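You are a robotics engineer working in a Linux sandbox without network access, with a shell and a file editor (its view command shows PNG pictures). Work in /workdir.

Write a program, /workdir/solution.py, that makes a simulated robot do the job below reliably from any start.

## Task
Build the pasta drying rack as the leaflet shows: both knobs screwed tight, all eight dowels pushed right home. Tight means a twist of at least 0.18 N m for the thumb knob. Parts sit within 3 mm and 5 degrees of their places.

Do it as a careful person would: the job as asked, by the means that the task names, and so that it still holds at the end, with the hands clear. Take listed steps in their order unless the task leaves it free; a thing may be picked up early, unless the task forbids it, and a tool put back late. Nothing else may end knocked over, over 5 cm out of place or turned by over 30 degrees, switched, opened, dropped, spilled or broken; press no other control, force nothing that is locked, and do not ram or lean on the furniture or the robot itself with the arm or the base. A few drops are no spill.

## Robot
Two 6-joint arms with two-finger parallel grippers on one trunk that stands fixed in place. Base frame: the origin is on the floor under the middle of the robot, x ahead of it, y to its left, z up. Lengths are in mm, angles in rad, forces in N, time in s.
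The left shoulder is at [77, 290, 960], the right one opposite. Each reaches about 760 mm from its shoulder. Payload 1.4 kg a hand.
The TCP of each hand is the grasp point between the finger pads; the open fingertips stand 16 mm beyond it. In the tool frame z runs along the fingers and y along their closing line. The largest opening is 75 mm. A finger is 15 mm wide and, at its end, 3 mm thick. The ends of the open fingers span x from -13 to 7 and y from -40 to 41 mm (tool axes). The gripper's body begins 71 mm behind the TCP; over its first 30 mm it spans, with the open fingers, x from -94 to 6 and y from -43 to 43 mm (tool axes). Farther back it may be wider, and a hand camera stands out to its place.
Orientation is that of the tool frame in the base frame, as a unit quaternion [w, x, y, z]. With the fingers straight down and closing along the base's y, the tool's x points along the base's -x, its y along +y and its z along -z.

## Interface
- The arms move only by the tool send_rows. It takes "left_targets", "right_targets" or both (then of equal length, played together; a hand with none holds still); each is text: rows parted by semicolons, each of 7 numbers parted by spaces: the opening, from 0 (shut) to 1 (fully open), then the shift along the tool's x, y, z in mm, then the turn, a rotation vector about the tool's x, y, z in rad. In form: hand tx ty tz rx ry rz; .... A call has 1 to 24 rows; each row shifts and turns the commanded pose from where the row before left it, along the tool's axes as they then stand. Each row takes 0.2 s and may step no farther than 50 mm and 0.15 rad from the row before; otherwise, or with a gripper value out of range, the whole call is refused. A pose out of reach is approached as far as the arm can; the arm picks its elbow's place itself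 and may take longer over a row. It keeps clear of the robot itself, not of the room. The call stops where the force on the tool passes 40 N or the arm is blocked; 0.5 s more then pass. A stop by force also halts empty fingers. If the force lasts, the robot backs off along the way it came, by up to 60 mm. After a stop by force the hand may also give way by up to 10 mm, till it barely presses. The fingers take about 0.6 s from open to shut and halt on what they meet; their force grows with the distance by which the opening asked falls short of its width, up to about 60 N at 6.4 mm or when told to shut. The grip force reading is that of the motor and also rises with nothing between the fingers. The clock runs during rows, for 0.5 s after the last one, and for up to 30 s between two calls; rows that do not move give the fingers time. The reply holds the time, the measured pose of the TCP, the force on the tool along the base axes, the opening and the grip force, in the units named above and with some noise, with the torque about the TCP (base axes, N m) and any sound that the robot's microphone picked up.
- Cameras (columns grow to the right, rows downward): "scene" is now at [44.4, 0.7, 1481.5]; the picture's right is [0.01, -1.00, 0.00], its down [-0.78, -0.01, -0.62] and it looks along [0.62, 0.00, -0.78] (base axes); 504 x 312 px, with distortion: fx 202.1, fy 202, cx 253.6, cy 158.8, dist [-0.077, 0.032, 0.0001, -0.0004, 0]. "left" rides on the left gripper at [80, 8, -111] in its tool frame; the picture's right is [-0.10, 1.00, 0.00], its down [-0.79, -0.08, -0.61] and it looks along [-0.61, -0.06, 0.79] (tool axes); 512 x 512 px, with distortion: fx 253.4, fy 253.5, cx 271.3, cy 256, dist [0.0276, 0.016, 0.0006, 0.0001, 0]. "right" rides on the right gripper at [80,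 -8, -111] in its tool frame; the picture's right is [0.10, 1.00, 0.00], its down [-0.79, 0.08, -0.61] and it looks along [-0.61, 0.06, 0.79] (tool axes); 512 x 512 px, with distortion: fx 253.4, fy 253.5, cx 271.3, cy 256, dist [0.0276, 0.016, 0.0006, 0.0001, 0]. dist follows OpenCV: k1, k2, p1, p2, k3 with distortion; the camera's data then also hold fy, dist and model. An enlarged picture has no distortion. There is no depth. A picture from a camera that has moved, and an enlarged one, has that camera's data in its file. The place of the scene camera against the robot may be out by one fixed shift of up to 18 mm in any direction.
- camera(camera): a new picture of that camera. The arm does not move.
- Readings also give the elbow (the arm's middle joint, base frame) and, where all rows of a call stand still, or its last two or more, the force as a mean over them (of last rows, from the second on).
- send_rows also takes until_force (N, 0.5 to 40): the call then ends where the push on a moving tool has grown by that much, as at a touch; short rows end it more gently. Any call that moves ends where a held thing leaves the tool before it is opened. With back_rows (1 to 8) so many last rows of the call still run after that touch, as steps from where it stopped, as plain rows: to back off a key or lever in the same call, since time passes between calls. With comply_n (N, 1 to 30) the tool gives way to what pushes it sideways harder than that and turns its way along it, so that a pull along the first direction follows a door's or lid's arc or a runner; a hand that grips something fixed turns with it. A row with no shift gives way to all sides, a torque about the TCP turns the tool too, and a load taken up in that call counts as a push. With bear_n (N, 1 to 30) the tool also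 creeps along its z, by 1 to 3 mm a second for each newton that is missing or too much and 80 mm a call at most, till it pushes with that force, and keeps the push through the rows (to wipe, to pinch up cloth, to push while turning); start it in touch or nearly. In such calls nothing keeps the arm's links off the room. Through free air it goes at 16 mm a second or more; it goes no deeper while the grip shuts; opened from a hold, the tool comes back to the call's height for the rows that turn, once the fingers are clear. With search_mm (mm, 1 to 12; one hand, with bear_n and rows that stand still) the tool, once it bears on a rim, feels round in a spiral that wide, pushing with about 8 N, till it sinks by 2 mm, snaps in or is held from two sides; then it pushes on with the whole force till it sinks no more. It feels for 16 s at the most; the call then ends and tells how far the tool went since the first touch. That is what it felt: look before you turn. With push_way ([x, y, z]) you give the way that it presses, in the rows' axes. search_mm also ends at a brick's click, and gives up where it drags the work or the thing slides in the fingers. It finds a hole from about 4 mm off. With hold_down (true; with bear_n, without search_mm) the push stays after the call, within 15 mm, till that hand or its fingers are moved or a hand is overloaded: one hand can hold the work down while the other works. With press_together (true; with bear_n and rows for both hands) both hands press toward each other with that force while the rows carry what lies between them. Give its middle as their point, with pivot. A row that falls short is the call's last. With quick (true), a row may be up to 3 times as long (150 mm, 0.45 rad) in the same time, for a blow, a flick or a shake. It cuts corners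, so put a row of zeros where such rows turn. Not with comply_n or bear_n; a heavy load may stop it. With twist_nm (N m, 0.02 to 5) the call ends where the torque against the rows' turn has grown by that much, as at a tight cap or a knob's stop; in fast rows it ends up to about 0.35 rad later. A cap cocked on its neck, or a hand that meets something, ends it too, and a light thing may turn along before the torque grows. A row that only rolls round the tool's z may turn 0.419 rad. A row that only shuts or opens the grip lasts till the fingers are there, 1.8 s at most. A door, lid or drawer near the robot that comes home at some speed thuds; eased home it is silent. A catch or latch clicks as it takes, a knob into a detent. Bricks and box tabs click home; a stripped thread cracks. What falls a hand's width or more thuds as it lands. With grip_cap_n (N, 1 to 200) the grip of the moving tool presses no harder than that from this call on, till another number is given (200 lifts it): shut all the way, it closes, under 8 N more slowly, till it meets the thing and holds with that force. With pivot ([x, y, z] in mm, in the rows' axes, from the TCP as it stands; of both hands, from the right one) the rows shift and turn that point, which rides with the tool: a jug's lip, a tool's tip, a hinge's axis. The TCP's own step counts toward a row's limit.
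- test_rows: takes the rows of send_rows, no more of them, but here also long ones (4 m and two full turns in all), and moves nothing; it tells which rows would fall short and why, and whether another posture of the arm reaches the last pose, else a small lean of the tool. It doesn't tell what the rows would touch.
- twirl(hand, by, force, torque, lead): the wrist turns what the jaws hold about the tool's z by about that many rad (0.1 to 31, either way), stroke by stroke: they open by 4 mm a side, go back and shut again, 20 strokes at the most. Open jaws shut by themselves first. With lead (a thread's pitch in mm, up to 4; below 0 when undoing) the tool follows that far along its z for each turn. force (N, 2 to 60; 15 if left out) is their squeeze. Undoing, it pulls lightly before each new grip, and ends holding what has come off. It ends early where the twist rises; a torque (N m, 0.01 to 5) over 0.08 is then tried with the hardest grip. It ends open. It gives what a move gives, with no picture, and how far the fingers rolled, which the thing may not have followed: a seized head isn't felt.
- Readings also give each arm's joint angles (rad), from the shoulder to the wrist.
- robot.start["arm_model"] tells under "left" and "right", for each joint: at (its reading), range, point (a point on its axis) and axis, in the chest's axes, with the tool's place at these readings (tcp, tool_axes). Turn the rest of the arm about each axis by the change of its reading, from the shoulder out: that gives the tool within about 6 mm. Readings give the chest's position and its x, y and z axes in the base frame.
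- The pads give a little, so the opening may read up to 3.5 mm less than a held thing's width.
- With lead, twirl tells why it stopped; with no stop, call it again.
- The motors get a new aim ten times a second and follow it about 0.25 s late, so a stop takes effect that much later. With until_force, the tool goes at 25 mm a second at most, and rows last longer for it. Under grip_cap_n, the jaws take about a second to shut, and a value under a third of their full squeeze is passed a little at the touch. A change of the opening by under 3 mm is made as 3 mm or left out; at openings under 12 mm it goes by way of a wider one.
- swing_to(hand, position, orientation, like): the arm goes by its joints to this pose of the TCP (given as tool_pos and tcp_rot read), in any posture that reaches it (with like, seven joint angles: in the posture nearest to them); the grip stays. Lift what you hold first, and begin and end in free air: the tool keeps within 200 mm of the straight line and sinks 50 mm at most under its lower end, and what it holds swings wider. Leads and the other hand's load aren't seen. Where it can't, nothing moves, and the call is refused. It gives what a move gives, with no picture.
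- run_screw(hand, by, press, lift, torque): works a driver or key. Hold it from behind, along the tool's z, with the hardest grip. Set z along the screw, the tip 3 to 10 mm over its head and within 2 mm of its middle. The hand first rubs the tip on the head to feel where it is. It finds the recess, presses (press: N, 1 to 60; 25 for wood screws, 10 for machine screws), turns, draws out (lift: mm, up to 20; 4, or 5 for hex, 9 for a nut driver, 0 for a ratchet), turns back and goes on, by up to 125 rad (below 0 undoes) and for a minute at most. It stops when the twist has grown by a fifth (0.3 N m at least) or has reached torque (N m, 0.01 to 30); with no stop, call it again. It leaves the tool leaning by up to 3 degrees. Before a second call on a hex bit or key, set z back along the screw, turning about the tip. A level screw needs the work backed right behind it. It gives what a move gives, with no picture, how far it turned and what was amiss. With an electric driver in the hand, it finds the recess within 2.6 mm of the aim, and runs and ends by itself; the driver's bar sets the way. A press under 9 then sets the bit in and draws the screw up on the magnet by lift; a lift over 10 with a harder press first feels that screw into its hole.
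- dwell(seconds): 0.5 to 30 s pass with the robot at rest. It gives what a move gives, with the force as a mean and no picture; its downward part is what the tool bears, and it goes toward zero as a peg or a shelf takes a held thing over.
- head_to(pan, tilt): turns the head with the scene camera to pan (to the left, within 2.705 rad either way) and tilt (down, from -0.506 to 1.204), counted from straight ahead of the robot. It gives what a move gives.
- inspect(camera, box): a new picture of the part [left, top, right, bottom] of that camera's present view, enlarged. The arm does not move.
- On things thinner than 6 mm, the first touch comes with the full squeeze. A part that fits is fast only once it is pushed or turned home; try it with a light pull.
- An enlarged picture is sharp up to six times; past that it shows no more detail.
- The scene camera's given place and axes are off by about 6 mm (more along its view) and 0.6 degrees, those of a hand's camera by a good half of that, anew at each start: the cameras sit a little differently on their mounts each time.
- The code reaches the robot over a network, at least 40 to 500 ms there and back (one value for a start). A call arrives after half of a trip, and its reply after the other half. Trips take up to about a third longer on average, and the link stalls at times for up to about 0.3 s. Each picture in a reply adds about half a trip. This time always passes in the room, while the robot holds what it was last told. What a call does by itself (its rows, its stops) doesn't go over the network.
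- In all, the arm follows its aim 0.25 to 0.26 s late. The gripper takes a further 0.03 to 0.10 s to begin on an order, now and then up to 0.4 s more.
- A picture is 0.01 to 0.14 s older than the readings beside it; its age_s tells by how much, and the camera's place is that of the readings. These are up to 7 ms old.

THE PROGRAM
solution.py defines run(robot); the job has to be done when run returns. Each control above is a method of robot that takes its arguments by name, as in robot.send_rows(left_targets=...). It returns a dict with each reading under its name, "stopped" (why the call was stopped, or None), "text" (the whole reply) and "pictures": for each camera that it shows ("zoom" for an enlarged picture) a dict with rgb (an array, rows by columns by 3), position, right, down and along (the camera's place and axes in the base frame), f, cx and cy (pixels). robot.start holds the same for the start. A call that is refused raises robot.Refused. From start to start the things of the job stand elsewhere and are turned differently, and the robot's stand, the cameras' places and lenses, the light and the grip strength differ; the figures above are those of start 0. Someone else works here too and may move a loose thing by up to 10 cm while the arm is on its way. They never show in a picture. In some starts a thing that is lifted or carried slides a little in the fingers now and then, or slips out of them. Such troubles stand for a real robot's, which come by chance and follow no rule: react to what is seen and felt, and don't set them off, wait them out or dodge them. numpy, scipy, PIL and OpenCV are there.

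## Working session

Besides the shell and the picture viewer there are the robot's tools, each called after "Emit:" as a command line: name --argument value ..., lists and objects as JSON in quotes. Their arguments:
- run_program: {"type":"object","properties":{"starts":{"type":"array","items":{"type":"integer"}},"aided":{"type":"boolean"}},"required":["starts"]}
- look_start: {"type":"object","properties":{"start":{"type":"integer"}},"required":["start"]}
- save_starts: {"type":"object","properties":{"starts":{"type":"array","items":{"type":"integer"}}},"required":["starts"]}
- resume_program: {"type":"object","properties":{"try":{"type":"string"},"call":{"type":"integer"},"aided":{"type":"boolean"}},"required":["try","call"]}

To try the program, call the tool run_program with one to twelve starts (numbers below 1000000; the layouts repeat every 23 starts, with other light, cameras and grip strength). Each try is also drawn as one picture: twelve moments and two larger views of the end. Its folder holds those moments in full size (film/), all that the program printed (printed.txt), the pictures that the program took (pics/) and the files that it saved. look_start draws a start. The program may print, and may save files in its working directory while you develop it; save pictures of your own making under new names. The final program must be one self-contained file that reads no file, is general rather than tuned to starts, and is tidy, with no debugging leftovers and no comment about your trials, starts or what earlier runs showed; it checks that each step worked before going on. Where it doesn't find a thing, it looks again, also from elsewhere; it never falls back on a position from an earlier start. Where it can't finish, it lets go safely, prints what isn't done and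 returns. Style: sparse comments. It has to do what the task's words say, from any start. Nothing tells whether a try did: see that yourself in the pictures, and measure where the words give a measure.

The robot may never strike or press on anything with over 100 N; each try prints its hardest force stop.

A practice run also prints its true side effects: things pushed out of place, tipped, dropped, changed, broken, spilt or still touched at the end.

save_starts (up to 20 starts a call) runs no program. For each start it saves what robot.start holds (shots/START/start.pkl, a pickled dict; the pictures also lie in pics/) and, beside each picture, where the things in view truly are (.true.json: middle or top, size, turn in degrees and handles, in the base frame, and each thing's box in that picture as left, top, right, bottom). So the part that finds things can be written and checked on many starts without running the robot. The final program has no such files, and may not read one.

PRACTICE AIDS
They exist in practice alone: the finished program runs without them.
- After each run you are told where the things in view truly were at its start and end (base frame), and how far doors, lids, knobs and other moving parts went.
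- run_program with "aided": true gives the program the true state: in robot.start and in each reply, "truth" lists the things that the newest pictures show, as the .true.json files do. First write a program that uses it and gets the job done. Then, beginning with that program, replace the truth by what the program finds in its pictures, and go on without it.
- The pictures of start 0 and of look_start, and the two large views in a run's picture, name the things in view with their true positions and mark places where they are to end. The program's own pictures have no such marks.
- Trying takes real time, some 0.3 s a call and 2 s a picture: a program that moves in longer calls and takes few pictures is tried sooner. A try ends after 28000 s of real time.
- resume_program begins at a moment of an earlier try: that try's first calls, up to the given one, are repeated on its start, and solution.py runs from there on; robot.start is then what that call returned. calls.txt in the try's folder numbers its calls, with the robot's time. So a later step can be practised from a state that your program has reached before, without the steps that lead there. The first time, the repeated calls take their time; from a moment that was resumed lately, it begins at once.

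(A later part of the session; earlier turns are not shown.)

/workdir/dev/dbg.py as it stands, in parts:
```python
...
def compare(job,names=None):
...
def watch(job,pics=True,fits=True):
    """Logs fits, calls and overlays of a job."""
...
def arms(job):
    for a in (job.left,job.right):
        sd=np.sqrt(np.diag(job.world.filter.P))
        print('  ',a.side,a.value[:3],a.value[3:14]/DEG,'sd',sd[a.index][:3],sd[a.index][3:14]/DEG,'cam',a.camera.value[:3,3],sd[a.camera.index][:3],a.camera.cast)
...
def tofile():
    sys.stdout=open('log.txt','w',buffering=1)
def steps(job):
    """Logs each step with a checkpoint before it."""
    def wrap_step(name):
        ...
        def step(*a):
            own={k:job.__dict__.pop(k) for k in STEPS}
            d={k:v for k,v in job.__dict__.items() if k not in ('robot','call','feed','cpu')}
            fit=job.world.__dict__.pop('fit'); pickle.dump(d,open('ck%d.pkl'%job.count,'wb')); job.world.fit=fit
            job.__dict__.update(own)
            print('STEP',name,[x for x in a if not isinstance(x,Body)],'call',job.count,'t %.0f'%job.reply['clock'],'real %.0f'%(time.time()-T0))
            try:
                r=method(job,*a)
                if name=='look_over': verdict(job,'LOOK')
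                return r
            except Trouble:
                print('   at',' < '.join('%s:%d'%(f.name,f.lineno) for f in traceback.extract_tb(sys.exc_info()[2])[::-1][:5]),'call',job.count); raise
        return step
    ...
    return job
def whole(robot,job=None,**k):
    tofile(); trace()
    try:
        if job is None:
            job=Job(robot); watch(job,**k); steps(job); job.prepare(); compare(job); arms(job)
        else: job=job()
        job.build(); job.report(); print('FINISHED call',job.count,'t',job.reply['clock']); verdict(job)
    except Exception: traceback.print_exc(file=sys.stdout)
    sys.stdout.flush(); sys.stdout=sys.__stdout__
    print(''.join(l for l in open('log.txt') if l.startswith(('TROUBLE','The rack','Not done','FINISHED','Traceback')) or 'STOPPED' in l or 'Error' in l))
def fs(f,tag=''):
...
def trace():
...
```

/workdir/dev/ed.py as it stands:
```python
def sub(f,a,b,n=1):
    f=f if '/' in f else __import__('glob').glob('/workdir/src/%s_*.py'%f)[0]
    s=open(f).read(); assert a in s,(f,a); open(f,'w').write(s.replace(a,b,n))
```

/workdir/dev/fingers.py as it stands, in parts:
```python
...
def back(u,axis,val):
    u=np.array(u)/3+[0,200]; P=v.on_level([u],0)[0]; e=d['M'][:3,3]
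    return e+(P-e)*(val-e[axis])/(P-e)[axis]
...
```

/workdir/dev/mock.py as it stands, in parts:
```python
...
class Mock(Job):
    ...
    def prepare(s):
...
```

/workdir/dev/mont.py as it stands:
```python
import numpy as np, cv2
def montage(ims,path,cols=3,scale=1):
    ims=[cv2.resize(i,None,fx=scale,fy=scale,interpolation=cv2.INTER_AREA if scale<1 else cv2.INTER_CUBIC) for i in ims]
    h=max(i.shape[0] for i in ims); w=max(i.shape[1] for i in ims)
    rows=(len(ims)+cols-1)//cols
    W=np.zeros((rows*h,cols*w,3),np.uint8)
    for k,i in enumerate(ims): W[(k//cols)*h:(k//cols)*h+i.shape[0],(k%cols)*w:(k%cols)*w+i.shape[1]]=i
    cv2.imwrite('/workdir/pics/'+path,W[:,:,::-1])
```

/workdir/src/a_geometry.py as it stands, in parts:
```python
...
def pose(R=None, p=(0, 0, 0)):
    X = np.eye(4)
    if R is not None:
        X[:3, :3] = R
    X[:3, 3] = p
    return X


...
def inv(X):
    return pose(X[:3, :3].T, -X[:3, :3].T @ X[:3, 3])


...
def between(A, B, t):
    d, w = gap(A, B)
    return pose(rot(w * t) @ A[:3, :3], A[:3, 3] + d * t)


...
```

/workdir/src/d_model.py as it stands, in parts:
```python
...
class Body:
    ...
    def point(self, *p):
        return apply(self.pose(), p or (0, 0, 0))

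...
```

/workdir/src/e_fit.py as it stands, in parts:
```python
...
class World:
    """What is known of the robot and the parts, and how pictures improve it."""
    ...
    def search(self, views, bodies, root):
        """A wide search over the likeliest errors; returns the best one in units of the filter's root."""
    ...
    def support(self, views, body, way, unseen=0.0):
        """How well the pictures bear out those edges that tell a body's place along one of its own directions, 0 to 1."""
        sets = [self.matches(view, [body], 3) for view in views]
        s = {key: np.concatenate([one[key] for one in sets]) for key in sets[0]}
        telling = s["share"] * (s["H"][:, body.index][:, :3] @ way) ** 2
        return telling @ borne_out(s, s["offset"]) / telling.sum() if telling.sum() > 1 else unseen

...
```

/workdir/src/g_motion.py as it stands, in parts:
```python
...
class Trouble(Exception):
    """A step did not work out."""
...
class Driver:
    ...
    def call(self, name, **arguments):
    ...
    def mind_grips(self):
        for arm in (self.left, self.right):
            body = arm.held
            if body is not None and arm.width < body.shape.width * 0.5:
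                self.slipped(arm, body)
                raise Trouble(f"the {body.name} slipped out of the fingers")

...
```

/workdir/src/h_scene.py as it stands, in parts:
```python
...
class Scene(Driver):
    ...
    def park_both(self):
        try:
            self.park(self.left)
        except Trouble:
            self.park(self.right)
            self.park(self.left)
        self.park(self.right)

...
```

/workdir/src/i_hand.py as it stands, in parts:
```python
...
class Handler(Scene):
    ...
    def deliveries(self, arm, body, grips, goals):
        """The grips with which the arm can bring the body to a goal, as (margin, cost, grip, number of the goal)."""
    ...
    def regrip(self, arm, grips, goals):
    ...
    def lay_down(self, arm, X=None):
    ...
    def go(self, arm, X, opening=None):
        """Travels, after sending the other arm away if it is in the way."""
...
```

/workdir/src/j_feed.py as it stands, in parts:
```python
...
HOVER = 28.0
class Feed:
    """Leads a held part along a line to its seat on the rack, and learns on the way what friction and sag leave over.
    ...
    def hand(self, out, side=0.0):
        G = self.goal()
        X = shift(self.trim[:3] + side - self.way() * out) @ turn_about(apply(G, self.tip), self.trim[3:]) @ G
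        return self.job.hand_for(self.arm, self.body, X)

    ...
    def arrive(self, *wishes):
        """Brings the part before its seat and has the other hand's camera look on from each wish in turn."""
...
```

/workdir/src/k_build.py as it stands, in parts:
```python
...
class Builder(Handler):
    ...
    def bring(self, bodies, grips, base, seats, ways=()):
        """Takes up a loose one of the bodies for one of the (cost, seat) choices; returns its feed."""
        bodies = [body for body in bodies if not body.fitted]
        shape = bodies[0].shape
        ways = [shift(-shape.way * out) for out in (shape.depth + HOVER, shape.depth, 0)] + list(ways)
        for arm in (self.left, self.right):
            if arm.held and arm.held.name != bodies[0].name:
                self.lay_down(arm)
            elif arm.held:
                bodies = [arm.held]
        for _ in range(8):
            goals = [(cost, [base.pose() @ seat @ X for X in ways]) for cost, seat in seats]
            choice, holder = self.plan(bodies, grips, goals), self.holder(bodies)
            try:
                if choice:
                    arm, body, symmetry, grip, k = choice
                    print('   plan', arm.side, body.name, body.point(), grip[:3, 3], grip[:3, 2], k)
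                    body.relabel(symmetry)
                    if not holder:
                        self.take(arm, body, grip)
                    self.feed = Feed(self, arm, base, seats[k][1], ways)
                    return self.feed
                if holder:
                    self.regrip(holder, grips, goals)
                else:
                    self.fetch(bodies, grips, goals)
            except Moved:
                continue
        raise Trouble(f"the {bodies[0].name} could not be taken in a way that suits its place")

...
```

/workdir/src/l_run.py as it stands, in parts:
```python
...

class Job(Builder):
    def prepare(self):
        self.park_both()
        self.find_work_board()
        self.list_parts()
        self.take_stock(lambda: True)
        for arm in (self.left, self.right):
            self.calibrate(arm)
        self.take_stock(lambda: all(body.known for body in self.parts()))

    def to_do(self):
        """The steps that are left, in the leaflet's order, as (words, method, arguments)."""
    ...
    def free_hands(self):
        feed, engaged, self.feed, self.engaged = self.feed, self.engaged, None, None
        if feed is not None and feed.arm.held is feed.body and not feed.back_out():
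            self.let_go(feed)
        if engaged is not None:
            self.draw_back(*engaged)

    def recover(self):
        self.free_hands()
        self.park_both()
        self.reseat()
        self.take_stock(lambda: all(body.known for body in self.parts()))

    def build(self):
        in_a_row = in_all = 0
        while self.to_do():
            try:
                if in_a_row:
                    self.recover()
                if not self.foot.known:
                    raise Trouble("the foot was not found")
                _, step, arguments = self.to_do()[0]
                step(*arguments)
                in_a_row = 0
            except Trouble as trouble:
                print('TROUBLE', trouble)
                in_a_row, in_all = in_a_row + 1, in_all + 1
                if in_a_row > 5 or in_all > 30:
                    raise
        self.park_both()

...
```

```bash
cd /workdir; cat > /tmp/e.py <<'EOF'
from ed import sub
sub('k','''                if holder:
                    self.regrip(holder, grips, goals)
''','''                if not any(self.deliveries(arm, bodies[0], grips, goals) for arm in (self.left, self.right)):
                    raise Trouble(f"no hand can reach the place of the {bodies[0].name}")
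                if holder:
                    self.regrip(holder, grips, goals)
''')
sub('l','''

class Job(Builder):
''','''
# A picture that shows too little can also end in a numerical error.
SETBACKS = (Trouble, ValueError, LookupError, cv2.error)


class Job(Builder):
''')
sub('l','''    def recover(self):
        self.free_hands()
        self.park_both()
''','''    def recover(self, afresh):
        self.free_hands()
        for arm in (self.left, self.right):
            if afresh and arm.held:
                self.lay_down(arm)
        self.park_both()
''')
sub('l','''                    self.recover()
''','''                    self.recover(in_a_row == 3)
''')
sub('l','''            except Trouble as trouble:
                print('TROUBLE', trouble)
''','''            except SETBACKS as trouble:
                print('TROUBLE', repr(trouble))
''')
sub('l','''                if in_a_row > 5 or in_all > 30:''','''                if in_a_row > 6 or in_all > 30:''')
sub('l','''            except Trouble as trouble:
                print("While standing down:", trouble)''','''            except SETBACKS as trouble:
                print("While standing down:", trouble)''')
sub('l','''    except Trouble as trouble:
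        left =''','''    except SETBACKS as trouble:
        left =''')
sub('/workdir/dev/dbg.py','''            except Trouble:
                print('   at\'''','''            except SETBACKS:
                print('   at\'''')
sub('/workdir/dev/dbg.py','''def whole(robot,job=None,**k):
    tofile(); trace()
    try:
        if job is None:
            job=Job(robot); watch(job,**k); steps(job); job.prepare(); compare(job); arms(job)
        else: job=job()
''','''def drops(job,plan):
    """plan: list of (name, when) with when = 'lift' | 'half' | 'hover'; opens the fingers behind the job's back."""
    plan=list(plan); arrive=Feed.arrive; play=Job.play; state={'arm':None}
    def drop(arm):
        b=arm.held; print('DROP',b.name,'at',b.point(*b.shape.middle),'call',job.count)
        job.call('send_rows',**{arm.side+'_targets':'%.3f 0 0 0 0 0 0;%.3f 0 0 0 0 0 0;%.3f 0 0 0 0 0 0'%(((b.shape.width+10)/75,)*3)})
        job.call('send_rows',**{arm.side+'_targets':'0 0 0 0 0 0 0'})
        job.mind_grips()
    def arrive2(self,*w):
        hit=next((p for p in plan if p[0]==self.body.name),None)
        if hit:
            plan.remove(hit); X=self.hand(self.shape.depth+HOVER)
            if hit[1]=='half':
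                H=between(self.arm.pose(),X,0.5); H[2,3]=max(H[2,3],X[2,3]-40); job.go(self.arm,H)
            if hit[1]=='hover': job.go(self.arm,X)
            if hit[1]!='skip': drop(self.arm)
        return arrive(self,*w)
    Feed.arrive=arrive2
def along():
    fa=World.fit_along
    def fit_along(self,views,body,reach):
        t=time.time(); X=body.pose(); s=self.support(views,body,body.shape.along,1.0) if views and body.shape.along is not None else 1
        r=fa(self,views,body,reach)
        if s<0.75: print('ALONG',body.name,reach,'support %.2f'%s,'-> %.2f'%self.support(views,body,body.shape.along,1.0),'moved',(inv(X)@body.pose())[:3,3].round(1),'%.1fs'%(time.time()-t))
        return r
    World.fit_along=fit_along
def start_number(): return int(re.search(r'start(\\d+)',os.getcwd()).group(1))
def whole(robot,job=None,plan=(),**k):
    tofile(); trace(); along()
    try:
        if job is None:
            job=Job(robot); watch(job,**k); steps(job); job.prepare(); compare(job); arms(job)
        else: job=job()
        if plan: drops(job,plan)
''')
sub('/workdir/dev/dbg.py',"l.startswith(('TROUBLE',","l.startswith(('DROP','TROUBLE',")
EOF
cd dev; python3 - < /tmp/e.py; cd ..; ls runs/057_start246*/ | head -30; cat runs/057_start246*/printed.txt | head; cat dev/mocks.sh
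```

```text
calls.txt
ck150.pkl
ck152.pkl
ck220.pkl
ck223.pkl
ck360.pkl
ck364.pkl
ck477.pkl
ck495.pkl
ck613.pkl
ck631.pkl
ck755.pkl
ck773.pkl
ck78.pkl
ck804.pkl
ck822.pkl
ck940.pkl
ck958.pkl
film
film.png
log.txt
ov
pics
printed.txt
solution.py
TROUBLE the knob could not be taken in a way that suits its place
TROUBLE the knob could not be taken in a way that suits its place
TROUBLE the knob could not be taken in a way that suits its place
TROUBLE no clear way for the right arm
TROUBLE the knob could not be taken in a way that suits its place
TROUBLE the knob could not be taken in a way that suits its place
Traceback (most recent call last):

#!/bin/bash
# mocks.sh FROM TO: planning on layouts, two at a time
cd /workdir/dev; export OMP_NUM_THREADS=1 PYTHONPATH=.:$PYTHONPATH
python3 mock.py $(seq $1 2 $2) > /tmp/m1.txt & python3 mock.py $(seq $(($1+1)) 2 $2) > /tmp/m2.txt; wait
cat /tmp/m1.txt /tmp/m2.txt | grep -v "turned\|^$" | awk '/^==/{printf "\n%s",$0;next} /swing/{printf " | %s %.0f %.0f",$2,$3,$4-$5;next} {printf "\n   %s",$0}' | uniq -c | cut -c6-170
```

```bash
cd /workdir; cat > dev/driver_drop.txt <<'EOF'
import sys; sys.path.insert(0,'/workdir/dev')
from dbg import *
PLANS={300:[('post','lift')],301:[('post','hover')],302:[('knob','lift'),('dowel','lift')],303:[('knob','hover')],304:[('dowel','hover')],
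305:[('beam','hover')],306:[('post','skip'),('post','half')],307:[('knob','half'),('dowel','half')],308:[('beam','half')]}
def run(robot):
    try: plan=PLANS.get(start_number(),())
    except Exception: plan=(); print('cwd',os.getcwd())
    whole(robot,plan=plan)
EOF
cp dev/driver_drop.txt solution.py; cd dev; PYTHONPATH=.:$PYTHONPATH timeout 300 python3 mock.py 16 | tail -5; grep -rn "getcwd\|cwd" /workdir/runs/05[0-7]*/printed.txt | head -3
```

```text
== 16 foot [461. -14. 762.] 0 calls 613 rows 2606 8s
   turned 36
   swing right 45.0 66.0 -6.0
   turned 66
   swing right 40.0 90.0 -3.0
```

```bash
cd /workdir; cat > solution.py <<'EOF'
import os
def run(robot): print(os.getcwd(), [k for k in robot.start])
EOF
```

```text
(no output)
```

Emit:
run_program --starts '[300]' --aided true

```text
start 300: the program ran to its end; ended at 0 s after 0 calls; force stops 0; side effects: none; picture: runs/058_start300/film.png
truly, at the start (base frame, mm): pasta rack foot middle [526.0, 108.0, 762.0], turned -90.0 degrees; pasta rack post middle [606.0, -22.0, 864.0], turned -90.0 degrees; pasta rack post middle [606.0, -102.0, 864.0], turned -90.0 degrees; pasta rack beam middle [525.0, 263.0, 767.0], turned -90.0 degrees; drying dowel middle [390.0, 408.0, 766.0], turned -180.0 degrees; drying dowel middle [430.0, 408.0, 766.0], turned -180.0 degrees; drying dowel middle [470.0, 408.0, 766.0], turned -180.0 degrees; drying dowel middle [510.0, 408.0, 766.0], turned -180.0 degrees; drying dowel middle [391.0, -192.0, 766.0], turned -180.0 degrees; drying dowel middle [431.0, -192.0, 766.0], turned -180.0 degrees; drying dowel middle [471.0, -192.0, 766.0], turned -180.0 degrees; drying dowel middle [511.0, -192.0, 766.0], turned -180.0 degrees; thumb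 knob middle [542.0, -51.0, 760.0], turned -103.0 degrees; thumb knob middle [386.0, 14.0, 760.0], turned -91.0 degrees; yellow t-shirt middle [611.0, -447.0, 772.0], its own corners (two of the hem, then the upper outer ends) [[615.0, -526.0, 741.0], [607.0, -454.0, 741.0], [709.0, -398.0, 741.0], [534.0, -502.0, 741.0]], the middle of its top edge [633.0, -363.0, 745.0], 20% lying open
truly, at the end (base frame, mm): pasta rack foot middle [526.0, 108.0, 762.0], turned -90.0 degrees; pasta rack post middle [606.0, -22.0, 864.0], turned -90.0 degrees; pasta rack post middle [606.0, -102.0, 864.0], turned -90.0 degrees; pasta rack beam middle [525.0, 263.0, 767.0], turned -90.0 degrees; drying dowel middle [390.0, 408.0, 766.0], turned -180.0 degrees; drying dowel middle [430.0, 408.0, 766.0], turned -180.0 degrees; drying dowel middle [470.0, 408.0, 766.0], turned -180.0 degrees; drying dowel middle [510.0, 408.0, 766.0], turned -180.0 degrees; drying dowel middle [391.0, -192.0, 766.0], turned -180.0 degrees; drying dowel middle [431.0, -192.0, 766.0], turned -180.0 degrees; drying dowel middle [471.0, -192.0, 766.0], turned -180.0 degrees; drying dowel middle [511.0, -192.0, 766.0], turned -180.0 degrees; thumb knob middle [542.0, -51.0, 760.0], turned -103.0 degrees; thumb knob middle [386.0, 14.0, 760.0], turned -91.0 degrees; yellow t-shirt middle [611.0, -447.0, 772.0], its own corners (two of the hem, then the upper outer ends) [[615.0, -526.0, 741.0], [607.0, -454.0, 741.0], [709.0, -398.0, 741.0], [534.0, -502.0, 741.0]], the middle of its top edge [633.0, -363.0, 745.0], 20% lying open
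/workdir/runs/058_start300 ['stopped', 'text', 'clock', 'left_tool_pos', 'left_tcp_rot', 'left_ft_force', 'left_moment', 'left_grip_width', 'left_finger_force', 'left_joint angles', 'left_elbow', 'right_tool_pos', 'right_tcp_rot', 'right_ft_force', 'right_moment', 'right_grip_width', 'right_finger_force', 'right_joint angles', 'right_elbow', 'chest position', 'chest axes', 'head pan, tilt', 'truth', 'pictures', 'arm_model']
```

```bash
cd /workdir; cp dev/driver_drop.txt solution.py
```

```text
(no output)
```

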